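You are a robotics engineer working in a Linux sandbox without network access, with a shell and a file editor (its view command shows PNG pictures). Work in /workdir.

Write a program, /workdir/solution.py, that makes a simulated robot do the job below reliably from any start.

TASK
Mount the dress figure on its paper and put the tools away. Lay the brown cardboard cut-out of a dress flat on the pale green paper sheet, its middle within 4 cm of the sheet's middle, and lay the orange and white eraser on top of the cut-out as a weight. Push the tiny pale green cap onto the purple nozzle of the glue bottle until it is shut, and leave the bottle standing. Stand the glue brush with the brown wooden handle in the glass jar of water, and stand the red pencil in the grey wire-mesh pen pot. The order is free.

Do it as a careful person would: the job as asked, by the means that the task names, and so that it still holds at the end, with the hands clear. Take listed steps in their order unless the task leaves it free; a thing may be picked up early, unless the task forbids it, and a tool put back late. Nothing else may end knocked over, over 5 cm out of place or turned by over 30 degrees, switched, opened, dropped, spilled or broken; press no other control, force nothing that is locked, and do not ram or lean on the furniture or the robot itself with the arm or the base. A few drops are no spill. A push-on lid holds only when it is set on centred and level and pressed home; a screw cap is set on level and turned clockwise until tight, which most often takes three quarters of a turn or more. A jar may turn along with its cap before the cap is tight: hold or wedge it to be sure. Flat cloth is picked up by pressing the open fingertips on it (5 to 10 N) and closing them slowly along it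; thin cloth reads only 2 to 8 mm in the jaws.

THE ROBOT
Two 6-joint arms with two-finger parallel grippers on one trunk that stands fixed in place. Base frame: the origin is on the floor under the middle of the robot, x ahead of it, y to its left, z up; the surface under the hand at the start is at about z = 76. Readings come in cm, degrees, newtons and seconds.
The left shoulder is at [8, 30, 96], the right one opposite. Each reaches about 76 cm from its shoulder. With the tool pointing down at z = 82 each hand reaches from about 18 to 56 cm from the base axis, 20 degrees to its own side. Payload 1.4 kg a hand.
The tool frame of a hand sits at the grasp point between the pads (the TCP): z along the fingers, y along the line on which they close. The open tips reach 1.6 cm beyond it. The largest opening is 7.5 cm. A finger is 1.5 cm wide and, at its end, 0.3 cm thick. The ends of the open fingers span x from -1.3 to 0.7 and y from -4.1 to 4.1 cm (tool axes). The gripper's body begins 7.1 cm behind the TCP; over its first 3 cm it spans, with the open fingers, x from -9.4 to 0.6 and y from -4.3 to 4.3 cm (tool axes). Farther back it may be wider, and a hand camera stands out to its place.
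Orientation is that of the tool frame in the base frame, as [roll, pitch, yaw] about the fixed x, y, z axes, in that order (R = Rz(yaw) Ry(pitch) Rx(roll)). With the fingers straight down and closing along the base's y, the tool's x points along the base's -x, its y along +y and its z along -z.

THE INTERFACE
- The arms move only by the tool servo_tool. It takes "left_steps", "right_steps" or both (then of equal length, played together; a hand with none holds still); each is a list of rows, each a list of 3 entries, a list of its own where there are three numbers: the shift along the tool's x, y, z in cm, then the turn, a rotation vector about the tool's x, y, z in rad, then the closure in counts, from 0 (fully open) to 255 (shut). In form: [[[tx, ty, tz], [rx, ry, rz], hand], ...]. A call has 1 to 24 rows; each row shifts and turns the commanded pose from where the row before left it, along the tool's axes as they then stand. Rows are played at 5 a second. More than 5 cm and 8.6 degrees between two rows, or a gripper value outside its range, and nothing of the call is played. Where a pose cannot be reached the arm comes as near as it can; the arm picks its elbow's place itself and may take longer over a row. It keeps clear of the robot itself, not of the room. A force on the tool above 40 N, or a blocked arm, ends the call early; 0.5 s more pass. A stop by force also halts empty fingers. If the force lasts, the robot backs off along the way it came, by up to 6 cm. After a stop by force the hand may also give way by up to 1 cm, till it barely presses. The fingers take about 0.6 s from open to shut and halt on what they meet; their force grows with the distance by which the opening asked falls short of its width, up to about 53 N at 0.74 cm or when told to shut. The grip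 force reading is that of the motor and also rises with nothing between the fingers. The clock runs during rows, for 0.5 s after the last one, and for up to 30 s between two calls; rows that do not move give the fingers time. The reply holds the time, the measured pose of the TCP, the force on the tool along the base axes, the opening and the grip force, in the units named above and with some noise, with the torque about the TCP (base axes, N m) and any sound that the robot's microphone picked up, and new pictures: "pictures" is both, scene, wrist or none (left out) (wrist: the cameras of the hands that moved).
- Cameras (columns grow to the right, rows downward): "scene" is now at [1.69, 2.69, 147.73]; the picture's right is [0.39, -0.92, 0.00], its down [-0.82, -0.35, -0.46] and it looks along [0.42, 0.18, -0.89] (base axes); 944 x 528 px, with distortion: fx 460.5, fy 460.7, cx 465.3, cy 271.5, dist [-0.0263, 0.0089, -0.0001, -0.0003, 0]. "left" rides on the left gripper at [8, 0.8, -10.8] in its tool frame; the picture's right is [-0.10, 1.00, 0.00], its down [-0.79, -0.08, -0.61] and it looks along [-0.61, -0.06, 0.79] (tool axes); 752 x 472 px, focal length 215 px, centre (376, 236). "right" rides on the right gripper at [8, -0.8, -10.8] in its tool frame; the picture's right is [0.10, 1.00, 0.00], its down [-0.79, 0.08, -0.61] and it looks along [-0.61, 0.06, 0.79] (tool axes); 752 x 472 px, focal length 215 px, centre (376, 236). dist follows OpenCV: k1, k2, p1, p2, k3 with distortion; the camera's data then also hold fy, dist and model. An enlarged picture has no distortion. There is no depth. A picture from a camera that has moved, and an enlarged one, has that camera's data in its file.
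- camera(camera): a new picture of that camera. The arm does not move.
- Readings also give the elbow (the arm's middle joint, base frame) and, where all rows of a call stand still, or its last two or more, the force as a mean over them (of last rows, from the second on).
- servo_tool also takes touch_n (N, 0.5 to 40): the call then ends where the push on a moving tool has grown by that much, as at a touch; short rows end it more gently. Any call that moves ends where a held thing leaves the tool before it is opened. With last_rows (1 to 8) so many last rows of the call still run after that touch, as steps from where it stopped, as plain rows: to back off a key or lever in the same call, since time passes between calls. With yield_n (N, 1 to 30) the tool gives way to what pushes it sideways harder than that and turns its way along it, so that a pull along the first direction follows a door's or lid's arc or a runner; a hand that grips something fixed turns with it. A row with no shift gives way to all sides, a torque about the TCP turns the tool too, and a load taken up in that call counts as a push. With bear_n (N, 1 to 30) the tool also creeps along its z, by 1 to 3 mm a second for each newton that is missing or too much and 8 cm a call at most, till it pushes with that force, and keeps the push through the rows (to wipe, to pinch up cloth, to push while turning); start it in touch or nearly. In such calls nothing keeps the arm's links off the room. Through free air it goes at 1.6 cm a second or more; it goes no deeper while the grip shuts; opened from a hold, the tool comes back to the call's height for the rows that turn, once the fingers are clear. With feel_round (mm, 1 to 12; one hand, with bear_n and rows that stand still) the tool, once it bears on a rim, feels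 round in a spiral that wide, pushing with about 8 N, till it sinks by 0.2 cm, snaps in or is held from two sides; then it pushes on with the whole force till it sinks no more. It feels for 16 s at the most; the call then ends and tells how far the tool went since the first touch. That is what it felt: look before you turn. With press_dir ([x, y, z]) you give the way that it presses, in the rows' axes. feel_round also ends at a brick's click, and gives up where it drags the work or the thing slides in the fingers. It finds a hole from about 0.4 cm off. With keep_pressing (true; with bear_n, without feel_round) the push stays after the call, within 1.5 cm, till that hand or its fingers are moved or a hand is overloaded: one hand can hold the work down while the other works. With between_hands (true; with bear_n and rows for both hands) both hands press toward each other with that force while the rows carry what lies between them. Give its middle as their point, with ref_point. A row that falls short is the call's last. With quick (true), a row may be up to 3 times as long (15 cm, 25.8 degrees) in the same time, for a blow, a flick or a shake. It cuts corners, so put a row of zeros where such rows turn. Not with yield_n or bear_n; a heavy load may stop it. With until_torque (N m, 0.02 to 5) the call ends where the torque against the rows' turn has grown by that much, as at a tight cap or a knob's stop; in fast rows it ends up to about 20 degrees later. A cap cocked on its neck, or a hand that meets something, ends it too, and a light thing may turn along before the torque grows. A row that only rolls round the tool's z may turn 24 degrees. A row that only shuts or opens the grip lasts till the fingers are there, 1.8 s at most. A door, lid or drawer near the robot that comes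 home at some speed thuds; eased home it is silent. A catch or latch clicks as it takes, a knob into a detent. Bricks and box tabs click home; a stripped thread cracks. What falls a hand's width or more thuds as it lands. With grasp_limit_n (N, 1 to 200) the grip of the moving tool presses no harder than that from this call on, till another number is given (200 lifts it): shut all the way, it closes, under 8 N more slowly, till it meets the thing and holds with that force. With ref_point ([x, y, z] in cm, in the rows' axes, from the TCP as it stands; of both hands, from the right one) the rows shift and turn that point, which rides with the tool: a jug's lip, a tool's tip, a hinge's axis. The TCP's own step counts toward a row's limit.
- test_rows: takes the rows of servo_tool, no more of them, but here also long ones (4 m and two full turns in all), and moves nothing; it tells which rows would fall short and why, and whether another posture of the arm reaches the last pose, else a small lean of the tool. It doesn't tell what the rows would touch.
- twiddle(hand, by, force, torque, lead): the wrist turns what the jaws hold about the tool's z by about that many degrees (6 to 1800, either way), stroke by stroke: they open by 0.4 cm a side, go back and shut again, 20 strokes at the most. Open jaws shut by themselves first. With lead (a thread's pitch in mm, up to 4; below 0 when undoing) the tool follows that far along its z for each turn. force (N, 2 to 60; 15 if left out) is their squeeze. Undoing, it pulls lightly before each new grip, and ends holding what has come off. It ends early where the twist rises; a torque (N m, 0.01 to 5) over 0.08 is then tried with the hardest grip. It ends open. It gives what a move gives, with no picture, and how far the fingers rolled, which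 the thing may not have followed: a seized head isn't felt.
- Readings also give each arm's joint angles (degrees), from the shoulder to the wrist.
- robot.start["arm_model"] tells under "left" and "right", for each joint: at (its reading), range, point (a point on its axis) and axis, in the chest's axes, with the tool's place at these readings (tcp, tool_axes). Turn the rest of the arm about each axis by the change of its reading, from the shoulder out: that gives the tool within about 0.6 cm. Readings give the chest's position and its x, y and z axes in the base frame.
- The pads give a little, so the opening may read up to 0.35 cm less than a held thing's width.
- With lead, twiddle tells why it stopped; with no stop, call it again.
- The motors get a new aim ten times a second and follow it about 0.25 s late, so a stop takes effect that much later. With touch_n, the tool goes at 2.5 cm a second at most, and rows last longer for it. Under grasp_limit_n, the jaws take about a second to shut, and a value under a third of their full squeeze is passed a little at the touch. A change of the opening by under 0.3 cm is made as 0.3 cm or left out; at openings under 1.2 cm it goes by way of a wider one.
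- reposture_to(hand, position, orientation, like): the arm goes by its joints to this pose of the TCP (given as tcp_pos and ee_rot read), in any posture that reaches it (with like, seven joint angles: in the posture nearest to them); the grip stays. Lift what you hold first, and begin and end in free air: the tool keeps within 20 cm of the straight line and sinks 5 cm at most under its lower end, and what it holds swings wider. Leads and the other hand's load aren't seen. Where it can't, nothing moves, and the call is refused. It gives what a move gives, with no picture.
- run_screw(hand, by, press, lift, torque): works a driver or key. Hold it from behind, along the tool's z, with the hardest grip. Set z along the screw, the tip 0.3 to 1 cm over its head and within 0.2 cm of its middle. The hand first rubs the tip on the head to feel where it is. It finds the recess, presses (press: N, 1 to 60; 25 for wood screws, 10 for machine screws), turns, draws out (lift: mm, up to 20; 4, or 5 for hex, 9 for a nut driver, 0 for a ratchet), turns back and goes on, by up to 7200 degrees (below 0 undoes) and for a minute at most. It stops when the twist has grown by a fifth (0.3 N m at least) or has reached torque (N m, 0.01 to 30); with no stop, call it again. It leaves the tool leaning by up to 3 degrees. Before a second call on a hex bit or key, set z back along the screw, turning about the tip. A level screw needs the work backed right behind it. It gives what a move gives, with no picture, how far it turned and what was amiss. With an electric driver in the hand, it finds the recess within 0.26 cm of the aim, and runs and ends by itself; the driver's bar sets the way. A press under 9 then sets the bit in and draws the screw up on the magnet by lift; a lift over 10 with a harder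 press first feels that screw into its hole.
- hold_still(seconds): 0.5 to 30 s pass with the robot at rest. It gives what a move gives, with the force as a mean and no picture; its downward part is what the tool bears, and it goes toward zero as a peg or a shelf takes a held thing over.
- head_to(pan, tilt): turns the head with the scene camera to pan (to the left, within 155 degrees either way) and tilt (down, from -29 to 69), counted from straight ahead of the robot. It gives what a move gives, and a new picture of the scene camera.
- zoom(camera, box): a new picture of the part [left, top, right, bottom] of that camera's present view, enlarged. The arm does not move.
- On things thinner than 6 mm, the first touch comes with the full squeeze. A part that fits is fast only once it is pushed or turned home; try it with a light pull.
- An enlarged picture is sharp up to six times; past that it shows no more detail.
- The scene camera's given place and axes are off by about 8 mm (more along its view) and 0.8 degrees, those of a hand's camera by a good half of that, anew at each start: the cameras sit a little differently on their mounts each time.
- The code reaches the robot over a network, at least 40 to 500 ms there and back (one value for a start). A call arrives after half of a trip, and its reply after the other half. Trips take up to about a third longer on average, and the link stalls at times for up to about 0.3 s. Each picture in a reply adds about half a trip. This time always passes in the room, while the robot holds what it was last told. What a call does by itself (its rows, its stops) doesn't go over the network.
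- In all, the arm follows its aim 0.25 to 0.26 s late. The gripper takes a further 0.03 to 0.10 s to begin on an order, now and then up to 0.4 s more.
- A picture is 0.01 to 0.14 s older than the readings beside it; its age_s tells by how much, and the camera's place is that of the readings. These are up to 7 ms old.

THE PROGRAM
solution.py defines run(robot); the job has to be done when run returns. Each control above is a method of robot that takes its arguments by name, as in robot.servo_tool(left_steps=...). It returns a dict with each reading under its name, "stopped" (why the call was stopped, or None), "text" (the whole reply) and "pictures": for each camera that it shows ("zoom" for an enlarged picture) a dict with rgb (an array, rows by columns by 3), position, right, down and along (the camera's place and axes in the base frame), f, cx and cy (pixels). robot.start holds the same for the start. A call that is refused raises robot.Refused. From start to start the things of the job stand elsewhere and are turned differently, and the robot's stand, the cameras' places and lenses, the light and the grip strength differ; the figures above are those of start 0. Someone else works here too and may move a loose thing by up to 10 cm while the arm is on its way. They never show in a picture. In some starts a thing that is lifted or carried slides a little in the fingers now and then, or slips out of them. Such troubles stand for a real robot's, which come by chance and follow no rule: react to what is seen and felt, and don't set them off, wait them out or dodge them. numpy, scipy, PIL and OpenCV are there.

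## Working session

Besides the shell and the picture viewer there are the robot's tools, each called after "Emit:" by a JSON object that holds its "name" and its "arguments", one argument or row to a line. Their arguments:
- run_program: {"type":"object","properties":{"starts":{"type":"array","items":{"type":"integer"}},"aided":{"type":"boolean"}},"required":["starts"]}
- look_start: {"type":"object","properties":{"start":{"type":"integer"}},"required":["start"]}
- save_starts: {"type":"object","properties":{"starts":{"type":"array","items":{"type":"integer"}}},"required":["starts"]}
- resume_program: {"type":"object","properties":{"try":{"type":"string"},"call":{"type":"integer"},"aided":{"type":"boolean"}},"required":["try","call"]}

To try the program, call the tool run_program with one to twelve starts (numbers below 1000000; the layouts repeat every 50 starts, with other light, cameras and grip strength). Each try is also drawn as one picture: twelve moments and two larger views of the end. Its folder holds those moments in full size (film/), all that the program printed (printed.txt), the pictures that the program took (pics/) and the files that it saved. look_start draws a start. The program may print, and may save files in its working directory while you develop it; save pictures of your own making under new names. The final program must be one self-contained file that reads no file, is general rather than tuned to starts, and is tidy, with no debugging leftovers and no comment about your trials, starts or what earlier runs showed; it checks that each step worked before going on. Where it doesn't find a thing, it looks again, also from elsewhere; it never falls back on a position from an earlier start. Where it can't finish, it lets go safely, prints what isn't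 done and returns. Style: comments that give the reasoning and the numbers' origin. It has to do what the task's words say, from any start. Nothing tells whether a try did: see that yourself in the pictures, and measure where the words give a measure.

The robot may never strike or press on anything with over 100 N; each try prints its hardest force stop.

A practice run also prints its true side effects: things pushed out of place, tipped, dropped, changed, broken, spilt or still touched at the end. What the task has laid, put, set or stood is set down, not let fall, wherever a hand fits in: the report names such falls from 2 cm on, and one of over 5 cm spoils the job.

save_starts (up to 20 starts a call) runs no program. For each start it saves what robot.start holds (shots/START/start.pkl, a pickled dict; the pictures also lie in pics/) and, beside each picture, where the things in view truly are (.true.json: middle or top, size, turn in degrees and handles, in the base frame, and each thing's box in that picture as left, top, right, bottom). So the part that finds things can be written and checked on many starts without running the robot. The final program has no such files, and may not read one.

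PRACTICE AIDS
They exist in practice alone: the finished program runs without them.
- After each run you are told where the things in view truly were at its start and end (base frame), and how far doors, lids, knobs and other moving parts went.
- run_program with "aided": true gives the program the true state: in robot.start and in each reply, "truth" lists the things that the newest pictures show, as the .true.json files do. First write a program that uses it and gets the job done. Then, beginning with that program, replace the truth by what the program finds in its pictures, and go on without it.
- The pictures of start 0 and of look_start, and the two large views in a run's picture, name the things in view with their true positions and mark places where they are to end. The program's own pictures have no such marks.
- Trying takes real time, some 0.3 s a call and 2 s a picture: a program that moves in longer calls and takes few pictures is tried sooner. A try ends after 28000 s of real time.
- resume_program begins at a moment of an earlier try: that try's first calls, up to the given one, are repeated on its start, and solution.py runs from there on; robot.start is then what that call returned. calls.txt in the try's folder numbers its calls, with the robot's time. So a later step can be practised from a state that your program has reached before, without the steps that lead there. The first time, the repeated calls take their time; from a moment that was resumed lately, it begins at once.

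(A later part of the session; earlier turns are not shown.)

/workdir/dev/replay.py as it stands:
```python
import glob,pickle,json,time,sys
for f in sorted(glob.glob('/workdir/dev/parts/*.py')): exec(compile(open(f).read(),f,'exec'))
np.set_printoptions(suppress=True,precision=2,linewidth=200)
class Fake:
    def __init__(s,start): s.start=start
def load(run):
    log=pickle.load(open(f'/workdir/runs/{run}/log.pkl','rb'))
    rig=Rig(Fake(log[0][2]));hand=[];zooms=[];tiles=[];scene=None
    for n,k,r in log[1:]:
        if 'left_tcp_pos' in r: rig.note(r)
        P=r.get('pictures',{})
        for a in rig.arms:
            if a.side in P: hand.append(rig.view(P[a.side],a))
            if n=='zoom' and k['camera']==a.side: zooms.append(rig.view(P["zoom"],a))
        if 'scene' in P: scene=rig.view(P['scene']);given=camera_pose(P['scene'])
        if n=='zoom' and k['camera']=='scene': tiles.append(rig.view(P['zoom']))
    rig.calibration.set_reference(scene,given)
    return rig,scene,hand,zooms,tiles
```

```bash
cd /workdir && cat dev/parts/35_plan.py
```

```text
# ---------------------------------------------------------------- the steps

HOVER = 4.5                             # the hand looks from this far above a grasp
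LOW = 2.4                               # a height between the sheet's curled edge (1.4) and the robot's plate (4)
YAWS = rad(np.arange(0, 360, 10))


def held_at(tool, thing):
    """The thing's pose in the frame of the tool: a hold."""
    return Poses(apply(inverse(tool.R), thing.p - tool.p), inverse(tool.R) @ thing.R, tool.cost)


def tool_at(place, hold):
    """The tool's pose when the thing, held so, is at a place."""
    R = place.R @ inverse(hold.R)
    return Poses(place.p - apply(R, hold.p), R, place.cost + hold.cost)


class Grip:
    """How a thing is pinched off the table.

    The jaws come down at `opening`, shut with `squeeze` newtons and must then read between `widths`.
    The pads pass through the thing `height` above the table, at one of the `stations` (x along the
    thing, cost), with the tips `lowest` above the table; at 0 they feel for it.
    Tilts are about the line of closing, positive with the camera underneath, and cost 1 at `ease`.
    Rolls lift one finger above the other. Jaws that come down at a skew turn the thing as they shut;
    a tilt then helps to reach a thing that lies across the arm. Angles are in degrees.
    """

    TILTS = (-20, -10, 0, 10, 20, 30, 40, 48)       # beyond these the hand's body meets the table

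    def __init__(self, opening, widths, squeeze, stations, height, lowest, ease,
                 yaws=(0, 180), tilts=TILTS, rolls=(0,), skews=(0,)):
        self.opening, self.widths, self.squeeze, self.touches = opening, widths, squeeze, lowest == 0
        k, yaw, tilt, roll, skew = grid(range(len(stations)), rad(yaws), rad(tilts), rad(rolls), rad(skews))
        x, cost = np.array(stations, float)[k.astype(int)].T
        R = turn(2, yaw + skew) @ turn(0, roll) @ turn(1, -tilt) @ DOWN
        # The flat tip, 1.6 cm beyond the TCP, is 1.4 cm wide: a tilt puts its corner lower.
        tip = lowest + 0.68 * np.abs(R[:, 2, 0]) + 1.5 * np.abs(R[:, 2, 1])
        p = np.outer(x, [1, 0, 0]) + height * UP + R[..., 2] * ((tip - height) / R[:, 2, 2] - 1.6)[:, None]
        self.tools = Poses(p, R, cost + (tilt / rad(ease)) ** 2 + (roll / rad(10)) ** 2 + (skew / rad(35)) ** 2)


GRIPS = {
    # Across the waist or the stand's stem, and too lightly to buckle the card.
    # Tilted any further, the tips would hold the card's thin edge with their corners only.
    SHAPES["cut-out"]: Grip(5.0, (0.9, 4.2), 16, [(2.95, 0), (-5.8, 0.2)], 0.15, 0, 14, tilts=(-10, 0, 10)),
    SHAPES["eraser"]: Grip(5.6, (0.7, 3.4), 15, [(0, 0)], 0.7, 0.2, 30,
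                           rolls=(-10, 0, 10), skews=(-30, -15, 0, 15, 30)),
    # The tips stay above the rim, which goes down to the bottle's collar.
    SHAPES["cap"]: Grip(3.6, (0.6, 1.7), 30, [(0, 0)], 1.3, 0.8, 12, range(0, 360, 10), (-10, 0, 10, 20, 30)),
    # Leaning over its top, so that the hand is above it once it is upright again.
    SHAPES["fallen cap"]: Grip(3.6, (0.6, 1.7), 30, [(1.4, 0)], 0.62, 0, 90, tilts=(-20, 0, 20, 30, 40, 48)),
    # So far toward an end that the fingers stay above the vessel's rim.
    SHAPES["pencil"]: Grip(3.2, (0.25, 1.3), 40, [(x * s, cost) for x, cost in ((3.5, 0.3), (5, 0), (6.5, 0.5))
                                                  for s in (-1, 1)], 0.4, 0, 60),
    SHAPES["brush"]: Grip(3.2, (0.25, 1.4), 40, [(-3.5, 0.3), (-5, 0), (-6.5, 0.5)], 0.6, 0, 60),
}


def best_pose(space, tools, rise):
    """The tool poses' costs with the arm's strain added, there and `rise` above."""
    low, high = (space.chain.solve(tools.p + up * UP, tools.R) for up in (0, rise))
    cost = np.where(np.minimum(space.slack(low), space.slack(high)) > 2, tools.cost, np.inf)
    usable = np.isfinite(cost)
    cost[usable] += space.strain(low[usable]) + 0.5 * space.strain(high[usable])
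    return cost


def swung(tools, rise, ahead, yaw):
    """The tool poses lifted, moved away from the robot and turned about the vertical."""
    return Poses(tools.p + [ahead, 0, rise], turn(2, yaw) @ tools.R)


class Step:
    """Carrying a thing to a place on, or in, its target."""

    height = 0.05                       # of a flat thing's origin, once it lies on its target
    spare = 0.0                         # where it must not be pressed down, the hand stops this much short

    def __init__(self, thing, target, things):
        self.thing, self.target = thing, target
        self.others = [other for other in things if other is not thing]

    @property
    def sheltered(self):
        """Whether a flat thing must go partly under the robot's plate."""
        return self.thing.shape.flat and self.target is not None and self.target.p[0] < EDGE + 5

    @property
    def rise(self):
        """The thing comes down to its place from this far above."""
        return LOW - self.height if self.sheltered else 4.0

    @property
    def grip(self):
        return GRIPS[self.thing.shape]

    def holds(self):
        shape = self.thing.shape
        return held_at(self.grip.tools, Poses(shape.level * UP, shape.rest))

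    def ready(self):
        return self.thing.p is not None and self.target.p is not None

    def done(self):
        return self.ready() and self.thing.laid and self.met()

    def release_space(self, arm, hold):
        load = load_spheres(self.thing.shape, hold) if self.thing.shape.flat else NO_LOAD
        return Space(arm, self.others, self.grip.opening - 1.5, load)

    def on_sheet(self, tools):
        """For poses of the tool, whether an open fingertip would be over the sheet."""
        sheet = next(thing for thing in self.others if thing.name == "sheet")
        if sheet.p is None:
            return False
        tips = [tools.p + apply(tools.R, [0, side * self.grip.opening / 2, 1.6]) for side in (-1, 1)]
        return np.any(np.all(np.abs((tips - sheet.p) @ sheet.R[:, :2]) < np.add(SHEET, 1), -1), 0)

    def grasp_costs(self, arm, shift=0.0):
        """What it costs the arm to take each hold, were the thing shifted so far."""
        tools = tool_at(Poses(self.thing.p + shift, self.thing.R), self.holds())
        tools.cost += 2 * self.on_sheet(tools)
        return best_pose(Space(arm, self.others, self.grip.opening), tools, HOVER)

    def release(self, arm, hold):
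        """The best pose of the tool for setting the thing down; the nearer to straight down the better."""
        tools = tool_at(self.places(), Poses(hold.p, hold.R))
        tools.cost += (1 + tools.R[:, 2, 2]) ** 2
        space = self.release_space(arm, hold)
        tools.cost = best_pose(space, tools, self.rise)
        if np.isfinite(tools.cost).any():
            tools = tools[np.isfinite(tools.cost)]
            tools.cost += self.drawbacks(space, tools, hold)
        return tools[tools.cost.argmin()]

    def drawbacks(self, space, tools, hold):
        """Further costs of reachable poses for setting down: under the plate there must also be a way in."""
        costs, best = np.full(len(tools.p), np.inf), np.argsort(tools.cost)[:20]
        costs[best] = self.sheltered and np.min([
            best_pose(space, swung(tools[best], self.rise, ahead, yaw), HOVER)
            + best_pose(space, swung(tools[best], self.rise, ahead / 2, yaw / 2), 0)
            for ahead, yaw in Space.EXITS], 0) / 2
        return costs

    def plan(self, arms):
        """The cheapest way to do the step with one hold: (cost, arm, hold)."""
        holds, best = self.holds(), (np.inf, None, None)
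        for arm in arms:
            costs = self.grasp_costs(arm)
            for k in np.argsort(costs):
                if costs[k] >= best[0] - 0.1:
                    break
                cost = costs[k] + self.release(arm, holds[k]).cost
                if cost < best[0]:
                    best = cost, arm, holds[k]
        return best

    def set_down(self, arm, tool):
        """Lowers the thing till it is borne, and eases off; tells if it has come down to its place."""
        arm.slide(tool.p + 0.8 * UP, tool.R, 0.3)
        if self.spare:
            arm.slide(tool.p + self.spare * UP, tool.R, 0.1)
            arm.settle(tool.p + self.spare * UP, 0.5, 0.15)
        else:
            arm.touch_down(tool.p, tool.R)
            arm.lift_off()
        return True

    def leave(self, arm, tool):
        """Parts the fingers just enough, and rises slowly at first, as a tip may still be touching paper."""
        arm.open(arm.width + (1.4 if self.thing.shape.flat else 2.3), 2)
        arm.slide(arm.pose[0] + 0.6 * UP, tool.R, 0.05)
        arm.slide(arm.pose[0] + max(self.rise - 0.6, 2) * UP, tool.R)


class MountFigure(Step):
    text = "lay the cut-out on the sheet"
    spare = 0.35                        # pressing would ruck the paper up; it bulges, and heights are off, by 2 mm

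    def places(self):
        """The sheet's middle, or up to 2.6 cm off it where the arm needs that, or to bare the skirt for the weight."""
        yaw, off, way = grid(YAWS, [0, 1.3, 2.6], rad([-45, 0, 45]))
        p = self.target.p + off[:, None] * heading(way) + self.height * UP
        covered = np.maximum(EDGE + 4 - (p[:, 0] - 2.8 * np.cos(yaw)), 0)
        return Poses(p, turn(2, yaw), (off / 2.2) ** 2 + 2.5 * (covered - covered.min()))

    def met(self):
        """The task allows 4 cm; the rest is left for the error of measuring."""
        return norm(self.thing.p - self.target.p) < 3.5


class WeighDown(Step):
    text = "lay the eraser on the cut-out"
    height, spare = 0.9, 0.12

    def __init__(self, thing, mounting, things):
        super().__init__(thing, mounting.thing, things)
        self.mounting = mounting

    def ready(self):
        return super().ready() and self.mounting.done()

    def places(self):
        """On the skirt, the figure's broadest part, and best along the figure."""
        yaw, x = grid(YAWS, [-0.9, -2.0, -2.8, 0.2])
        p = self.target.p + np.outer(x, self.target.R[:, 0]) + self.height * UP
        return Poses(p, turn(2, yaw) @ self.target.R, 0.7 * np.sin(yaw) ** 2 + 0.5 * np.abs(x + 0.9))

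    def met(self):
        """The eraser's own middle, 1.2 cm to either side of its sleeve's, must be well within the skirt or the stem."""
        x, y, _ = np.transpose((self.thing.at(np.array([[-1.2], [1.2]])) - self.target.p) @ self.target.R)
        return np.all(np.abs(y) < np.interp(x, *np.transpose([(-6, 0)] + DRESS[4:]), 0, 0) - 0.5)


class CapBottle(Step):
    text = "push the cap onto the bottle"
    rise = 3.5

    def __init__(self, thing, target, things):
        super().__init__(thing, target, things)
        self.aims = itertools.cycle([0.0, 0.4, -0.4])

    def release_space(self, arm, hold):
        """The fingers are meant to come right up to the nozzle."""
        space = super().release_space(arm, hold)
        space.cylinders = [c for c in space.cylinders if norm(c[0] - self.target.at(SEAT)) > 2]
        return space

    def places(self):
        return Poses(np.tile(self.target.at(SEAT), (len(YAWS), 1)), turn(2, YAWS) @ UPRIGHT)

    def set_down(self, arm, tool):
        """Threads the cap over the tip, then pushes along the bottle's axis till it snaps."""
        # Tilted jaws squeeze the cap away from the hand's camera, and seen from there its distance is the least
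        # certain: so each new try aims a little nearer or farther.
        away = unit(-tool.R[:, 0] * [1, 1, 0])
        seat, tip = tool.p - away * (0.14 - 0.8 * tool.R[2, 0] + next(self.aims)), TIP - SEAT
        arm.inch(seat + (tip + 0.7) * UP, tool.R)
        arm.settle(seat + (tip + 0.7) * UP, 0.1, 0.3)
        arm.rig.heard.clear()
        arm.inch(seat + (tip - 1.2) * UP, pace=0.08)
        if arm.pose[0][2] > seat[2] + tip - 0.45:       # the rim has met the tip
            return False
        for force in (20, 26, 32):      # push fits take up to 30 N
            arm.push(arm.chain.solve(seat, tool.R), force)
            if any("snap" in sound for sound in arm.rig.heard):
                self.thing.fast, self.target.shape = True, SHAPES["shut bottle"]
                self.target.shapes, self.target.shown = [self.target.shape], np.inf
                return True
        return False

    def done(self):
        return self.thing.fast and self.target.p is not None


class StandIn(Step):
    """Stands a stick in a vessel, its +x end down (the brush's bristles)."""

    def __init__(self, thing, target, things):
        super().__init__(thing, target, things)
        self.text = f"stand the {thing.name} in the {target.name}"
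        self.depth = target.shape.bulk[0][1]

    @property
    def rise(self):
        return self.depth + 2.0

    def places(self):
        """The lower end just above the bottom; a lean keeps the shaft and that end equally far from the wall."""
        flips = np.arange(0, 6, self.thing.shape.symmetry)
        yaw, lean, side, flip = grid(YAWS, rad([-18, 0, 10, 18]), rad([-15, 0, 15]), flips)
        down = turn(2, yaw) @ turn(0, side) @ turn(1, np.pi / 2 - lean)
        axis = down[..., 0]
        foot = self.target.p + 1.0 * UP - axis * [1, 1, 0] / axis[:, 2:] * (self.depth - 1) / 2
        cost = (np.arccos(-axis[:, 2]) / rad(15) - 1) ** 2      # at a slant of 15 degrees it hardly topples on release
        return Poses(foot - self.thing.shape.bulk[0][1] * axis, down @ turn(2, flip), cost)

    def drawbacks(self, space, tools, hold):
        """Above the vessel the head should see the stick, to tell if it has pivoted."""
        return 2 * space.obscurity(space.chain.solve(tools.p + self.rise * UP, tools.R), hold)

    def set_down(self, arm, tool):
        """Goes in slowly, and no further if the end meets the rim: the soft arm then lags behind."""
        arm.slide(tool.p + (self.depth - 2.5) * UP, tool.R, 0.15)
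        return arm.pose[0][2] < tool.p[2] + self.depth - 1.8 and super().set_down(arm, tool)

    def leave(self, arm, tool):
        """Draws back along the fingers, as the stick may come to lean on one of them."""
        arm.open(self.grip.opening, 2)
        arm.slide(arm.pose[0] + UP - 4 * tool.R[:, 2], tool.R)

    def met(self):
        return abs(self.thing.R[2, 0]) > 0.7 and norm((self.thing.p - self.target.p)[:2]) < 5


class SetAside(Step):
    """Puts a step's thing on bare table, best where and how that step is easy with a new hold."""

    def __init__(self, step, arms, room):
        super().__init__(step.thing, None, step.others)
        arms = arms if step.target and step.target.p is not None else []
        shape, holds = step.thing.shape, step.holds()
        x, y, yaw = grid(np.arange(26, 55, 4), np.arange(-40, 41, 4), YAWS[::3])
        p = np.column_stack([x, y, np.full(len(x), TABLE + shape.level)])
        width = np.min([room(p + s * shape.reach * heading(yaw)) for s in np.linspace(-1, 1, 5)], 0)
        spots = Poses(p, turn(2, yaw) @ shape.rest)[width >= min(4.0, np.sort(width)[-50])]
        onward = np.full(len(spots.p), 20.0)
        for arm in arms:
            later = np.array([step.release(arm, holds[k]).cost for k in range(len(holds.p))])
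            for k in np.argsort(later + holds.cost)[:4]:
                cost = best_pose(Space(arm, self.others, self.grip.opening), tool_at(spots, holds[k]), HOVER)
                onward = np.minimum(onward, cost + later[k])
        spots.cost = onward
        self.spots = spots[np.argsort(onward)[:400]]

    def places(self):
        return self.spots


def tips_at(point, R, cost=0.0):
    """Poses of the shut tool that put the lowest corner of its tips at a point."""
    corner = -np.tanh(10 * R[..., 2, :]) * [0.68, 0.3, 0] + 1.6 * UP
    return Poses(point - apply(R, corner), R, cost)


def strokes(space, starts, stride):
    """Leads the tips on from each start (point, attitude, cost) by equal strides, turning the hand as it needs.

    After each stride it yields the cheapest path so far, with its mean cost.
    """
    (points, R, fixed), each = starts, np.arange(len(starts[0]))
    turns = rad(6) * np.vstack([np.zeros(3), np.eye(3), -np.eye(3), np.transpose(grid(*[[-1, 1]] * 3))])
    path = [tips_at(points, R, best_pose(space, tips_at(points, R), HOVER))]
    while np.isfinite(path[-1].cost).any():
        options = tips_at(points + len(path) * stride, rot(turns)[:, None] @ path[-1].R, 2 * norm(turns)[:, None])
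        options.cost = best_pose(space, options, HOVER)
        path.append(options[options.cost.argmin(0), each])
        costs = fixed + 2 * np.mean([poses.cost for poses in path], 0)
        k = costs.argmin()
        yield Poses([poses.p[k] for poses in path], [poses.R[k] for poses in path], costs[k])


def plan_rake(step, arms, room):
    """The best way to rake a flat thing along with the shut fingertips: (cost, arm, holds along the way).

    The tips may lean out over it from any side, so they reach farther than a pinch, which must lie across it.
    They go down 1.2 cm behind it or, where they cannot, on its edge, and then have to trust to friction.
    """
    thing, best = step.thing, (np.inf, None, None)
    width, body = thing.shape.edges[0].points[:, 1].max(), load_spheres(thing.shape, thing.pose)
    for skew, arm, side in itertools.product(rad([0, -17, 17, -34, 34, -50, 50]), arms, rad([90, -90])):
        way, out = thing.R @ heading(side + skew), thing.p - arm.chain.base
        yaw, tilt, spin, behind = grid(np.arctan2(out[1], out[0]) + rad(np.arange(-50, 51, 10)),
                                       rad([20, 35, 45, 50, 55, 59, 63]), rad(np.arange(-120, 121, 20)), [0.3, 1.2])
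        points = thing.p * [1, 1, 0] + TABLE * UP - np.outer(width + behind, way) / np.cos(skew)
        R = turn(2, yaw) @ turn(1, -tilt) @ DOWN @ turn(2, spin)
        fixed = (tilt / rad(60)) ** 2 + (skew / rad(45)) ** 2 + 3 * (1.2 - behind)
        space = Space(arm, step.others, 0.0)
        costs = best_pose(space, tips_at(points, R, fixed), HOVER)
        if costs.min() >= best[0]:
            continue
        k = np.argsort(costs)[:8]
        for path in itertools.islice(strokes(space, (points[k], R[k], fixed[k]), 1.5 * way), 2, 7, 2):
            shift = (1.5 * len(path.p) - 2.7) * way
            # Raked at a skew, the thing goes somewhere between the stroke's way and straight across itself.
            swept = body[:, :3] + np.linspace(0, [shift, thing.R[:, 1] * (thing.R[:, 1] @ shift)], 4)[1:, :, None]
            gaps = [(norm((swept - other.p)[..., :2]) - body[:, 3]).min(-1) - other.shape.reach
                    for other in step.others if other.standing]
            knocks = sum(ramp(gap, 0.5, -2).mean() for gap in gaps)
            # Till a pinch can take it, the thing should at least come nearer.
            onward = min(14 + norm(out + shift) - norm(out), *(step.grasp_costs(other, shift).min() for other in arms))
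            cramped = ramp((room(body[:, :3] + shift) - body[:, 3]).min(), 2.5, -0.5)
            cost = path.cost[0] + 8 * knocks + 4 * cramped + onward / 2
            if cost < best[0]:
                best = cost, arm, held_at(path, thing)
    return best
```

```bash
cd /workdir && cat dev/parts/25_see.py
```

```text
# ---------------------------------------------------------------- finding things

class Edge:
    """Points on the border of a patch of one colour, with their outward normals.

    An edge that faces away from the camera is seen `rise` higher (the top of a side wall).
    `depth` is how far inward from each point the patch has its middle.
    """

    def __init__(self, colour, weight, points, normals, depth, rise=0.0):
        self.colour, self.weight, self.rise = colour, weight, rise
        self.points, self.normals = np.float32(points), np.float32(normals)
        self.depth = np.float32(np.broadcast_to(depth, len(points)))


def slab(colour, profile, low, high, count):
    """The edge of a flat thing, symmetric about its x axis; `profile` lists (x, half width)."""
    half = np.array(profile, float)
    loop = np.vstack([half, half[::-1] * [1, -1], half[:1]])
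    length = np.r_[0, np.cumsum(norm(np.diff(loop, axis=0)))]
    at = (np.arange(count) + 0.5) / count * length[-1]
    here, ahead = (np.column_stack([np.interp(s, length, c) for c in loop.T] + [np.full(count, low)])
                   for s in (at, at + 0.01))
    return Edge(colour, 1.0, here, unit(np.cross(UP, ahead - here)), half[:, 1].max() / 2, high - low)


def sleeve(colour, x, y, z):
    """The edges of a block's sleeve, by its half sizes. Its ends are open, so only their top edges show."""
    along, side = grid(np.linspace(-x, x, 17)[1::2], [-1, 1])
    across, way = grid(np.linspace(-y, y, 9)[1::2], [-1, 1])
    return [Edge(colour, 2, np.column_stack([along, y * side, 0 * side - z]), np.outer(side, [0, 1, 0]), y / 2, 2 * z),
            Edge(colour, 1, np.column_stack([x * way, across, 0 * way + z]), np.outer(way, [1, 0, 0]), y / 2)]


def arc(colour, weight, x, radius, middle, half=80, count=7, outward=1, depth=9.0, lip=0.0):
    """Part of a circle round a thing's x axis; angles are degrees from the side facing the camera.

    `lip` leans the normals along the axis, so that the edge also shows from the side.
    """
    out = turn(0, rad(middle + np.linspace(-half, half, count))) @ UP
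    return Edge(colour, weight, radius * out + [x, 0, 0], unit(outward * out + [lip, 0, 0]), min(radius, depth))


def flanks(colour, weight, profile, count):
    """The two side lines of a round thing; `profile` lists (x, radius)."""
    stations, radii = np.transpose(profile)
    x, side = grid(np.linspace(stations[0], stations[-1], 2 * count + 1)[1::2], [-1, 1])
    radius = np.interp(x, stations, radii)
    return Edge(colour, weight, np.column_stack([x, radius * side, 0 * x]), np.outer(side, [0, 1, 0]), radius)


def end(colour, weight, x, outward):
    return Edge(colour, weight, [[x, 0, 0]], [[outward, 0, 0]], 1.0)


def cap_edges(x):
    """The cap, a cone 2.3 cm long, with its open rim at x."""
    rim, top = (x, 0.75), (x + 2.3, 0.52)
    return [flanks("mint", 1, [rim, top], 4), arc("mint", 0.8, *rim, 0, lip=-0.7), arc("mint", 0.8, *top, 180, lip=0.7)]


class Shape:
    """What a thing looks like. Its x axis is its long one; round things spin on it to face a camera.

    On the table it has the attitude `rest`, its origin `level` above the top, and looks the same again
    after a turn by `symmetry` (0: any turn). The first edge's colour shows `core` above its origin,
    or `ring` to one side of that where something may lie on it.
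    `bulk` lists cylinders (from x, to x, radius) that hold it. A score of `sure` is a clear sighting.
    """

    def __init__(self, edges, bulk, sure, symmetry=0.0, flat=False, rest=np.eye(3), level=0.0,
                 core=0.0, ring=0.0, step=0.5):
        self.edges, self.bulk, self.sure, self.flat = edges, bulk, sure, flat
        self.symmetry, self.rest, self.level, self.step = symmetry, rest, level, step
        self.cores = core * UP + np.unique(ring * heading(rad(np.arange(0, 360, 45))), axis=0)
        self.reach = max(norm((edge.points @ rest.T)[:, :2]).max() for edge in edges)
        self.stick = not flat and self.reach > 6
        self.turns = np.arange(0, symmetry, min(1.3 * step / self.reach, 0.3)) if symmetry else np.zeros(1)
        self.slides = np.diag([1, 1, 1, 1, 1, 1 / self.reach])[[0, 1, 5] if symmetry else [0, 1]]

    def score(self, view, p, R, gap):
        """For each pose, the share of the outline that shows as a step in colour (1: all of it)."""
        p = np.reshape(p, (-1, 3))
        eye, R = view.p - p, np.broadcast_to(R, (len(p), 3, 3))
        if not self.flat:
            side = unit(np.cross(eye, R[..., 0])) * np.copysign(1, np.sum(eye * R[..., 0], -1, keepdims=True))
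            R = np.stack([R[..., 0], side, np.cross(R[..., 0], side)], -1)
        axes, origin = np.float32(inverse(R) @ view.R), np.float32(-eye @ view.R)[:, None]
        total = 0.0
        for edge in self.edges:
            points, normals = edge.points @ axes + origin, edge.normals @ axes
            if edge.rise:
                points += edge.rise * axes[:, 2:] * (np.sum(points * normals, -1, keepdims=True) > 0)
            pairs = np.stack([points - np.minimum(gap, edge.depth)[:, None] * normals, points + gap * normals])
            inner, outer = sample(view.colour(edge.colour), view.image(pairs), np.nan)
            step = np.nan_to_num(inner - outer)
            soft = 0.08 if edge.colour == "grey" else 0.4      # glass and mesh are faint
            # Of the sheet only a corner may show: then it is where it plainly is not that tells its long side.
            missing = 0.7 * (inner < 0.2) if edge.colour == "sheet" else 0
            total = total + edge.weight * np.mean((1 + soft) * step / (np.abs(step) + soft) - missing, -1)
        return total / sum(edge.weight for edge in self.edges)

    def shaft_score(self, view, places):
        """The score of a held stick, which the arm's sag may put up to 0.6 cm to either side.

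        One that points at the camera would fit any spot of its colour, and so does not count.
        """
        across = np.cross(unit(places.p - view.p), places.R[..., 0])
        scores = [self.score(view, places.p + off * unit(across), places.R, 0.4) - 0.2 * off**2
                  for off in np.linspace(-0.6, 0.6, 7)]
        return np.max(scores, 0) * ramp(norm(across), 0.1, 0.4)

    def search(self, view, middle, radius, count=3):
        """The likeliest poses on the table within `radius` of `middle`, from one picture."""
        x, y = grid(*[np.arange(-radius, radius, self.step)] * 2)
        p = np.column_stack([x + middle[0], y + middle[1], np.full(len(x), TABLE + self.level)])
        shown = np.any(sample(view.colour(self.edges[0].colour), view.project(p[:, None] + self.cores)) > 0.3, 1)
        p, Rs = p[shown & (np.hypot(x, y) < radius)], turn(2, self.turns) @ self.rest
        scores = np.array([self.score(view, p, R, self.step) for R in Rs] if len(p) else [[]])
        found = []
        while len(found) < count and scores.size and scores.max() > min(0.25, 0.7 * self.sure):
            k, i = np.unravel_index(scores.argmax(), scores.shape)
            found.append((p[i], Rs[k]))
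            scores[:, norm(p - p[i]) < 3] = 0
        return found

    def refine(self, views, p, R, moves, gaps):
        """Climbs the score over `moves` (rows of shift and turn for a step of 1 cm), ever finer."""
        steps = np.transpose(grid(*[[0, -1, 1]] * len(moves))) @ moves
        for gap in gaps:
            for size in (gap, gap / 2, gap / 4):
                for _ in range(5):
                    ps, Rs = p + size * steps[:, :3], rot(size * steps[:, 3:]) @ R
                    best = sum(self.score(view, ps, Rs, gap) for view in views).argmax()
                    p, R = ps[best], Rs[best]
                    if best == 0:
                        break
        return p, R


# Sizes in cm, measured on enlarged pictures.
UPRIGHT = turn(1, -np.pi / 2)
DRESS = [(-8.6, 2.4), (-8.2, 2.35), (-7.65, 0.65), (-3.95, 0.65), (-3.8, 3.35), (-1.5, 3.25), (0.3, 2.7),
         (1.75, 1.95), (2.85, 1.3), (4.5, 1.65), (6.2, 2.2), (6.95, 0.6), (8.0, 0.75), (8.6, 0.3)]
SHEET = 14.75, 10.5                     # half its length and width
SEAT, TIP = 10.9, 12.8                  # the heights of the shut cap's rim and of the nozzle's tip
BOTTLE = [flanks("purple", 1, [(9.3, 1.12), (10.5, 1.1)], 3), arc("purple", 1, 9.3, 1.12, 0),
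          flanks("label", 0.8, [(2, 1.95), (6, 1.95)], 4)]
BOTTLE_BULK = [(0, 8.5, 2.0), (8.5, 10.5, 1.2), (10.5, 13.1, 0.6)]
SHAPES = {
    "sheet": Shape([slab("sheet", [(-SHEET[0], SHEET[1]), SHEET], 0.1, 0.1, 80)], [], 0.25, np.pi, True,
                   ring=10.0, step=1.5),
    "cut-out": Shape([slab("brown", DRESS, 0.2, 0.3, 56)], [], 0.55, 2 * np.pi, True, core=0.3, step=0.6),
    # Only the orange sleeve stands out; the white end juts 2.3 cm from one of its ends.
    "eraser": Shape(sleeve("orange", 1.9, 1.1, 0.6), [(-4.2, 4.2, 1.0)], 0.5, np.pi, True,
                    level=0.6, core=0.6, step=0.4),
    "pencil": Shape([flanks("red", 1, [(-6.7, 0.39), (6.7, 0.39)], 12), end("red", 0.1, -6.7, -1),
                     end("red", 0.1, 6.7, 1)], [(-8.8, 8.8, 0.4)], 0.6, np.pi, level=0.4),
    "brush": Shape([flanks("brown", 1, [(-9.2, 0.2), (-1, 0.55), (2, 0.58), (4.8, 0.48)], 10),
                    flanks("brown", 0.3, [(7.1, 0.85), (9.2, 0.9)], 2), end("brown", 0.1, -9.2, -1),
                    end("brown", 0.1, 4.8, 1), end("brown", 0.1, 7.1, -1), end("brown", 0.1, 9.2, 1)],
                   [(-9.2, 9.2, 0.7)], 0.65, 2 * np.pi, level=0.6),
    "cap": Shape(cap_edges(0), [(0, 2.3, 0.75)], 0.65, rest=UPRIGHT, core=1.2, step=0.3),
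    "fallen cap": Shape(cap_edges(0), [(0, 2.3, 0.75)], 0.76, 2 * np.pi, rest=turn(1, 0.1), level=0.75, step=0.3),
    "bottle": Shape(BOTTLE + [arc("purple", 0.7, 10.5, 1.1, 180),
                              flanks("purple", 0.5, [(11.6, 0.33), (TIP, 0.17)], 3)],
                    BOTTLE_BULK, 0.42, rest=UPRIGHT, core=10.0, step=0.4),
    "shut bottle": Shape(BOTTLE + cap_edges(SEAT), BOTTLE_BULK, 0.42, rest=UPRIGHT, core=10.2, ring=0.9, step=0.3),
    # The jar shows by the water in it, which stands 4.4 cm high, and by its rim.
    "jar": Shape([arc("grey", 1.5, 4.4, 3.2, 180, count=11), arc("grey", 0.7, 4.4, 3.2, 0, 50),
                  flanks("grey", 0.7, [(0.6, 3.3), (4.4, 3.3)], 4), arc("grey", 0.7, 0.4, 3.2, 0),
                  arc("grey", 1, 8.7, 3.3, 180, count=11, depth=0.2),
                  arc("grey", 0.7, 8.5, 2.9, 180, 60, outward=-1, depth=0.2)],
                 [(0, 8.8, 3.5)], 0.47, rest=UPRIGHT, core=4.4, step=0.4),
    "pot": Shape([arc("grey", 1, 0.8, 4.1, 180), arc("grey", 1, 0.1, 4.15, 0),
                  flanks("grey", 1, [(1, 4.1), (9, 4.1)], 5), arc("grey", 1, 9.6, 4.15, 180, count=11, depth=0.2),
                  arc("grey", 1, 9.0, 3.8, 180, 60, outward=-1, depth=0.2),
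                  arc("grey", 1, 9.4, 3.65, 0, 60, outward=-1, depth=0.2)],
                 [(0, 9.8, 4.1)], 0.5, rest=UPRIGHT, core=0.5, step=0.4),
}


class Thing:
    """A thing of the job, the shapes that it may take, and its shape and pose as last seen (None: lost)."""

    def __init__(self, *names):
        self.name, self.shapes = names[0], [SHAPES[name] for name in names]
        self.shape, self.p, self.R = self.shapes[0], None, None
        self.shown = np.inf             # its score in the head's picture when it was last found
        self.laid = False               # set down by a hand since it was last gripped, and not let fall
        self.vessel = None              # what it has been stood in
        self.fast = False               # snapped onto another thing, and so no longer followed

    @property
    def pose(self):
        return Poses(self.p, self.R)

    @property
    def standing(self):
        return self.p is not None and self.shape.rest is UPRIGHT

    def at(self, x):
        return self.p + x * self.R[:, 0]

    def score(self, view):
        return self.shape.score(view, self.p, self.R, 0.5)[0]
```

```bash
cd /workdir
cat dev/parts/30_motion.py; cat dev/grasps.py; cat dev/tail.py dev/build.sh
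```

```text
# ---------------------------------------------------------------- moving the arms

class Arm:
    """One arm. `motors` are its readings; `q` and `pose` are corrected by the calibration.

    Each joint acts as a spring toward its command, against dry friction. So a command is put
    ahead by the joint's play in the direction of travel, and further ahead to make a force.
    """

    PLAY = rad([0.2, 0.65, 0.4, 0.3, 0.35, 0.3])            # measured by reversing each joint
    STICKY = [(1, rad(0.7)), (0, rad(0.35)), (2, rad(0.5))]     # joints, and the least moves that they follow
    STIFFNESS = np.array([8e3, 8e3, 8e3, 1e3, 1e3, 1e3])    # N cm per radian, measured by pressing on the table
    FULL = 7.5                                              # the largest opening

    def __init__(self, rig, side):
        start = rig.robot.start
        self.rig, self.side = rig, side
        self.nominal = Chain(start, side)                           # as the robot reckons
        self.chain, self.offset = Chain(start, side), np.zeros(6)   # as calibrated
        self.motors = self.command = self.nominal.read(start, side)
        p, R = self.nominal.pose(self.motors)
        eye, axes = camera_pose(start["pictures"][side])
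        self.mount = R.T @ (eye - p), R.T @ axes
        self.closure, self.anchored = 0, False

    @property
    def q(self):
        return self.motors + self.offset

    @property
    def pose(self):
        return self.chain.pose(self.q)

    @property
    def width(self):
        return self.rig.reply[self.side + "_width"]

    def commands(self, path, pace):
        """One command for each row along the joint waypoints, eased in and out.

        At pace 1 a row is 4 cm or 7 degrees (the limits are 5 cm and 8.6 degrees).
        """
        path = np.vstack([self.motors, np.reshape(path, (-1, 6)) - self.offset])
        dense = np.vstack([path[:1]] + [np.linspace(a, b, 13)[1:] for a, b in zip(path, path[1:])])
        p, R = self.chain.pose(dense)
        turns = np.maximum(norm(rotvec(inverse(R[:-1]) @ R[1:])), np.abs(np.diff(dense, axis=0)).max(1))
        length = np.r_[0, np.cumsum(np.maximum(norm(np.diff(p, axis=0)) / 4, turns / rad(7)) / pace + 1e-9)]
        shares = np.r_[0.45, np.ones(int(length[-1] + 0.2)), 0.6, 0.25]
        marks = np.r_[0, np.cumsum(shares)] / shares.sum() * length[-1]
        aims = np.column_stack([np.interp(marks, length, joint) for joint in dense.T])
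        commands, lead = [], np.zeros(6)        # a joint that is to stand still is left slack, so that it cannot jerk
        for before, aim in zip(aims, aims[1:]):
            pull = np.clip(np.abs(aim - before) / rad(0.05), 0, 1)
            lead = lead + pull * (self.PLAY * np.sign(aim - before) - lead)
            commands.append(aim + lead)
        return commands

    def rows(self, commands):
        """The rows that lead through the commands; a step too long for one row is split."""
        chain = [self.command]
        for command in commands:
            (a, b), (A, B) = self.chain.pose(np.array([chain[-1], command]))
            count = 1 + int(max(norm(b - a) / 4.8, norm(rotvec(A.T @ B)) / rad(8.3)))
            chain += list(np.linspace(chain[-1], command, count + 1)[1:])
        p, R = self.chain.pose(np.array(chain))
        shifts, turns = apply(inverse(R[:-1]), np.diff(p, axis=0)), rotvec(inverse(R[:-1]) @ R[1:])
        return [[shift.tolist(), turned.tolist(), self.closure] for shift, turned in zip(shifts, turns)]

    def anchor(self):
        """Gives the command as a whole pose: rows are relative, and each stop sets it anew, by a little."""
        p, R = self.nominal.pose(self.command)
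        self.rig.call(self.rig.robot.reposture_to, hand=self.side, position=p.tolist(),
                      orientation=Rotation.from_matrix(R).as_euler("xyz", degrees=True).tolist(),
                      like=list(self.rig.reply[self.side + "_joint angles"]))
        self.anchored = True

    def travel(self, space, q, pace=1.0):
        self.rig.send({self: self.commands(space.route(self.q, q), pace)}, rest=1)

    def reach(self, p, R):
        q = self.chain.solve(p, R)
        if not np.isfinite(q).all():
            raise Trouble("the arm cannot reach along its way")
        return q

    def slide(self, goal, R=None, pace=0.4):
        """Moves the TCP in a straight line, at the attitude R or else the present one."""
        p, now = self.pose
        line = np.linspace(p, goal, 2 + int(norm(goal - p) / 1.5))[1:]
        self.rig.send({self: self.commands(self.reach(line, now if R is None else R), pace)})

    def inch(self, goal, R=None, pace=0.3):
        """A short, exact move. A heavy joint that would move too little to break free is left alone,
        and the lighter ones make up for it, which turns the tool by a degree or two.
        """
        q, free = self.reach(goal, self.pose[1] if R is None else R), np.array([1, 1, 1, 1, 1, 0])
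        for joint, least in self.STICKY:
            if abs(q[joint] - self.q[joint]) < least:
                q[joint], free[joint] = self.q[joint], 0
                J = self.chain.jacobian(q)[:3] * free
                q += J.T @ np.linalg.solve(J @ J.T + 25 * np.eye(3), goal - self.chain.pose(q)[0])
        self.rig.send({self: self.commands(q, pace)})

    def settle(self, goal, across, upward):
        """Trims what friction leaves of the TCP's error, till it is within the two tolerances."""
        for _ in range(4):
            miss = goal - self.pose[0]
            if abs(miss[2]) > upward:
                self.inch(goal)
            elif norm(miss[:2]) > across:
                self.inch(goal - miss[2] * UP)

    def lead(self, force):
        """How far each joint's command must be ahead for the tool to push with a force."""
        return force @ self.chain.jacobian(self.q)[:3] / self.STIFFNESS

    def bear(self, force):
        """Makes the hand, where it is, bear down with this force."""
        self.rig.send({self: list(np.linspace(self.command, self.motors + self.lead(-force * UP), 5)[1:])})

    def touch_down(self, goal, R, beyond=1.6):
        """Lowers to `goal` and on by up to `beyond` till the hand meets something, and bears on that with 4 N.

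        A step is what 2 N bend the arm by, but no less than friction leaves; lagging by one is a touch.
        """
        step = np.clip(self.chain.jacobian(self.q)[2] @ self.lead(2 * UP), 0.3, 0.4)
        for depth in np.arange(step, beyond + step / 2, step):
            self.slide(goal - depth * UP, R, 0.12)
            if self.pose[0][2] > goal[2] - depth + 0.9 * step:
                return self.bear(4)

    def lift_off(self):
        """Rises from a touch to 0.5 to 2 mm above it. Friction swallows such small moves, so the aim creeps on.

        The joints are left leaning downward on their friction, so that nothing wedges the hand further up.
        """
        (p, R), aim = self.pose, 0.08
        for _ in range(8):
            rise = self.pose[0][2] - p[2]
            if not 0.05 < rise < 0.2:
                self.slide(p + aim * UP, R, 0.1)
                aim += 0.04 * np.sign(0.12 - rise)
        self.bear(1)

    def push(self, q, force):
        """Presses straight down with `force` from the posture q, or till the robot stops it, then lets up."""
        pressed = q - self.offset + self.lead(-force * UP)
        with contextlib.suppress(Trouble):
            self.rig.send({self: list(np.linspace(self.command, pressed, 9)[1:])}, rest=2)
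        self.bear(0)

    def open(self, width, rows=1):
        """Sets the opening, over several rows where the fingers are to part gently."""
        for step in np.linspace(self.width, width, rows + 1)[1:]:
            self.closure = int(255 * np.clip(1 - step / self.FULL, 0, 1))
            self.rig.send({self: [self.command]})

    def shut(self, squeeze):
        self.closure = 255
        self.rig.send({self: [self.command]}, rest=3, grasp_limit_n=squeeze)


class Rig:
    """The robot with its calibration: plays commands and takes pictures."""

    def __init__(self, robot):
        self.robot, self.reply, self.heard = robot, robot.start, []
        self.arms = [Arm(self, "left"), Arm(self, "right")]
        self.eye = np.array(robot.start["pictures"]["scene"]["position"])
        self.calibration = Calibration(self.arms)

    def note(self, reply):
        self.reply = reply
        self.heard.append(reply.get("heard") or "")
        for arm in self.arms:
            arm.motors = arm.nominal.read(reply, arm.side)

    def call(self, move, **arguments):
        """Makes a move and notes its readings; a move that is refused or cut short is trouble."""
        try:
            self.note(move(**arguments))
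        except self.robot.Refused as refusal:
            raise Trouble(refusal) from None
        if self.reply["stopped"] or "out of reach" in self.reply["text"]:
            for arm in self.arms:       # the robot has put its commands back to where the arms are
                arm.command, arm.anchored = arm.motors, False
            raise Trouble(self.reply["stopped"] or "a pose was out of reach")

    def send(self, commands, rest=0, **options):
        """Plays each arm's commands, all arms together, then `rest` still rows."""
        rows = {arm: arm.rows(own) for arm, own in commands.items()}
        count = max(map(len, rows.values())) + rest
        for arm, own in rows.items():
            own += [[[0, 0, 0], [0, 0, 0], arm.closure]] * (count - len(own))
        for part in np.array_split(np.arange(count), -(-count // 24)):
            steps = {arm.side + "_steps": own[part[0]:part[-1] + 1] for arm, own in rows.items()}
            self.call(self.robot.servo_tool, **steps, **options)
        for arm, own in commands.items():
            arm.command = own[-1]

    def view(self, picture, arm=None, white=None):
        if arm:
            return View(picture, lambda view: self.calibration.hand_camera_pose(arm, view.motors + view.sag),
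                        arm, white)
        given = camera_pose(picture)
        return View(picture, lambda view: self.calibration.scene_pose(given), white=white)

    def look(self, arm=None):
        """A picture from an arm's hand, or else from the head."""
        camera = arm.side if arm else "scene"
        return self.view(self.robot.camera(camera=camera)["pictures"][camera], arm)

    def zoom(self, view, point, radius):
        """An enlargement that shows `radius` round a point; the camera must not have moved since `view`."""
        half = np.clip(view.f[0] * radius / norm(point - view.p), view.size[1] / 12, view.size[1] / 2)
        half = half * view.size / view.size[1]
        middle = np.clip(view.project(point), half, view.size - half)
        reply = self.robot.zoom(camera=view.arm.side if view.arm else "scene",
                                box=np.rint(np.r_[middle - half, middle + half]).astype(int).tolist())
        return self.view(reply["pictures"]["zoom"], view.arm, view.white)
exec(open('/workdir/dev/replay.py').read())
N={'cardboard dress cut-out':'cut','eraser':'eraser','pencil':'pencil','glue brush':'brush','glue bottle cap':'cap'}
for run in sorted(sum([glob.glob(f'/workdir/runs/{a}*') for a in sys.argv[2:]],[])):
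    log=pickle.load(open(run+'/log.pkl','rb'))
    for i,(n,k,r) in enumerate(log):
        if 'grasp_limit_n' not in k: continue
        s='left' if 'left_steps' in k else 'right';p=np.array(r[s+'_tcp_pos']);pre=log[i-1][2]
        T={N[t['name']]:t for t in pre.get('truth',[]) if t['name'] in N}
        if not T: continue
        nm=min(T,key=lambda a:norm(np.array(T[a]['centre'])-p))
        if sys.argv[1] not in(nm,'all'): continue
        R=Rotation.from_euler('xyz',r[s+'_ee_rot'],degrees=True).as_matrix();T2={N.get(t['name']):t for t in r['truth']}
        out='?'
        for j in range(i+1,len(log)):
            k2,r2=log[j][1:]
            if 'left the tool' in (r2.get('stopped') or ''): out=f"LEFT +{j-i} z{r2[s+'_tcp_pos'][2]} dt{r2['clock']-r['clock']:.0f}";break
            if s+'_steps' in k2 and k2[s+'_steps'][0][2]<255: out=f'opened +{j-i}';break
        print(run[-12:],i,nm,s[0],f"tilt{np.degrees(np.arcsin(-R[2,0])):.0f} z{pre.get(s+'_tcp_pos',[0]*3)[2]}>{p[2]} Fz{pre.get(s+'_wrist_force',[0]*3)[2]} w{r[s+'_width']} g{r[s+'_gripper_force']}",'moved',(np.array(T2[nm]['centre'])-T[nm]['centre']) if nm in T2 else None,out)

import time,builtins,traceback
NAME={'sheet':'green paper sheet','cut-out':'cardboard dress cut-out','eraser':'eraser','pencil':'pencil','brush':'glue brush','cap':'glue bottle cap','bottle':'glue bottle','jar':'brush water jar','pot':'pen pot'}
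_dbg=open('debug.txt','w');_rob=[]
def dbg(*a): builtins.print(len(_rob[0].log)-1,*a,file=_dbg,flush=True)
def print(*a):
    dbg(*a);builtins.print(str(a[0])[:110])
def _true(name):
    for n,k,x in _rob[0].log[::-1]:
        for t in x.get('truth',[]):
            if t['name']==NAME.get(name): return t['centre'],t.get('yaw'),t.get('tilt')
def _wrap(owner,name,after):
    f=getattr(owner,name) if owner else globals()[name]
    def g(*a,**k):
        r=f(*a,**k)
        try: after(r,*a)
        except Exception as e: dbg('dbgerr',name,e)
        return r
    setattr(owner,name,g) if owner else globals().__setitem__(name,g)
_last=[0]
_wrap(None,'best_fit',lambda r,*a:_last.append(f'{r[0]:.2f}/{r[1]:.2f} {r[2]}'))
def _spot(r,s,t,v,*a):
    dbg('   spot',t.name+'*'*(t.shape is not t.shapes[0]),'hand' if len(v)==1 and v[0].arm else len(v),r,*_last[1:],_true(t.name));del _last[1:]
_wrap(Scout,'spot',_spot)
_wrap(Scout,'remains',lambda r,s,t,arm:dbg('   remains',t.name,round(float(r),2)))
def _slid(r,s,t,arm,h):
    if not t.shape.stick: return
    p,R=arm.pose;c=_true(t.name);n=r or h
    dbg('  SLID' if r else '  noslid',t.name,f'obsc {Space(arm,[],arm.width).obscurity(arm.q,h):.2f}',c and p+R@n.p-c[0],r and (r.p-h.p,round(float(np.degrees(rotvec(r.R@h.R.T))[1]))))
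_wrap(Scout,'slid',_slid)
for _c in (CapBottle,StandIn): _wrap(_c,'set_down',lambda r,s,arm,tool:r or dbg('  NOT DOWN',s.thing.name,arm.pose[0]-tool.p))
_wrap(Scout,'measure',lambda r,s,t,arm:dbg('  measure',t.name,r))
_wrap(Step,'plan',lambda r,s,a:dbg(' plan',type(s).__name__,s.thing.name,round(float(r[0]),1),r[1] and r[1].side))
_wrap(None,'plan_rake',lambda r,s,*a:dbg(' drag',s.thing.name,round(float(r[0]),1),r[1] and r[1].side,r[1] and np.diff(tool_at(s.thing.pose,r[2]).p[[0,-1]],axis=0)))
_wrap(Arm,'lift_off',lambda r,s:dbg('  lift_off',s.pose[0]))
_wrap(Scout,'make_way',lambda r,s,sp,*a:dbg('  make_way',sp.arm.pose[0]))
def _held(tag):
    def f(r,job,step,*a):
        _,arm,hold=job.held;p,R=arm.pose
        dbg(tag,step.thing.name,arm.side[0],f'tilt{np.degrees(np.arccos(-R[2,2])):.0f} w{arm.width}','bel',p+R@hold.p,'true',_true(step.thing.name),'tgt',step.target and (step.target.p,_true(step.target.name)))
    return f
_wrap(Job,'pick',_held('lifted'));_wrap(Job,'bring',_held('over'))
def run(robot):
    np.set_printoptions(suppress=True,precision=2,linewidth=200)
    robot=Rec(robot);_rob.append(robot)
    try: Job(robot).do()
    except Exception: builtins.print(traceback.format_exc()[-600:]);dbg(traceback.format_exc())
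    import resource;dbg('peak MB',resource.getrusage(resource.RUSAGE_SELF).ru_maxrss>>10)
#!/bin/bash
cd /workdir; cat dev/parts/*.py dev/rec.py dev/tail.py > solution.py; python3 -c "import ast;ast.parse(open('solution.py').read())"
```

```bash
cd /workdir && python3 - <<'E'
import cv2, numpy as np
d='runs/039_start500/pics/'
ims=[]
for n,(x,y) in [('248_scene',(507,365)),('123_scene',(505,207)),('096_scene',(503,198)),('074_scene',(480,205)),('053_scene',(470,205))]:
    im=cv2.imread(d+n+'.png')[y-30:y+30,x-30:x+30]
    c=cv2.resize(im,(360,360),interpolation=cv2.INTER_CUBIC); cv2.putText(c,n,(5,25),0,0.8,(0,0,255),2); ims.append(c)
cv2.imwrite('dev/m500.png',np.hstack(ims))
E
```

```text
(no output)
```

View /workdir/dev/m500.png

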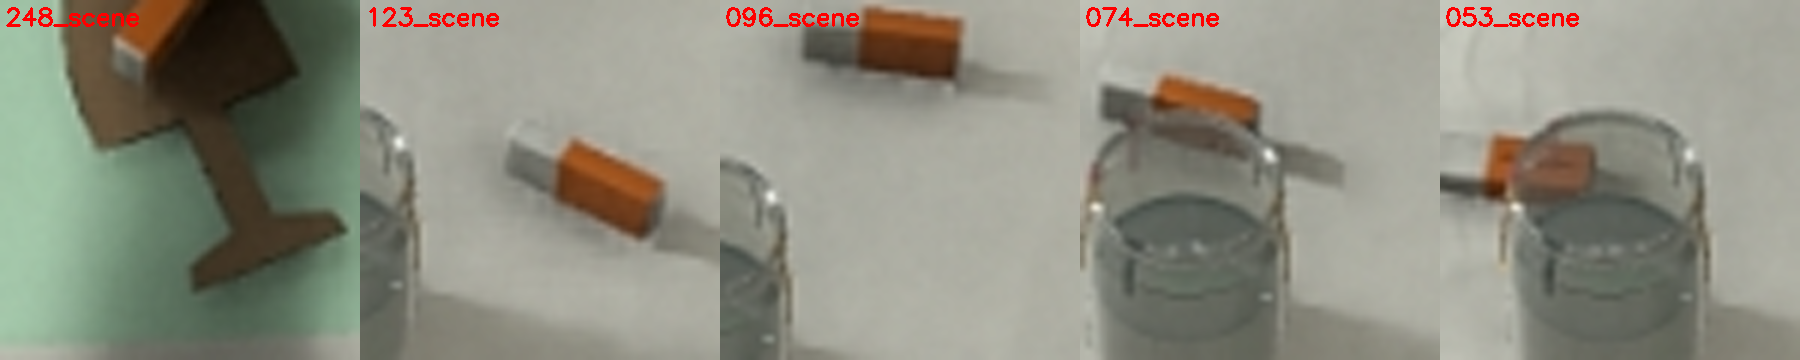

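```bash
cd /workdir && python3 dev/grasps.py eraser 02 03 2>/dev/null | awk '{print $8}' | sort | uniq -c | sort -k2 | tr '\n' ';'; echo; python3 dev/grasps.py eraser 02 03 2>/dev/null | grep -E ' w(0|1\.[0-7]|2\.[5-9]|3)' | head -30; echo; grep -l ' drag' runs/0[23]*/debug.txt runs/019*/debug.txt | tr '\n' ' '
```

```text
runs/023_start306/debug.txt runs/023_start307/debug.txt runs/024_start302/debug.txt runs/025_start318/debug.txt runs/025_start322/debug.txt runs/026_start334/debug.txt runs/026_start368/debug.txt runs/031_start368/debug.txt runs/032_start388/debug.txt runs/032_start408/debug.txt runs/032_start419/debug.txt runs/032_start433/debug.txt runs/032_start442/debug.txt runs/032_start446/debug.txt runs/033_start388/debug.txt runs/033_start442/debug.txt runs/034_start450/debug.txt runs/034_start456/debug.txt runs/034_start457/debug.txt runs/034_start458/debug.txt runs/035_start450/debug.txt runs/036_start468/debug.txt runs/036_start469/debug.txt runs/037_start483/debug.txt runs/037_start484/debug.txt runs/037_start492/debug.txt runs/019_start0/debug.txt runs/019_start250/debug.txt 
```

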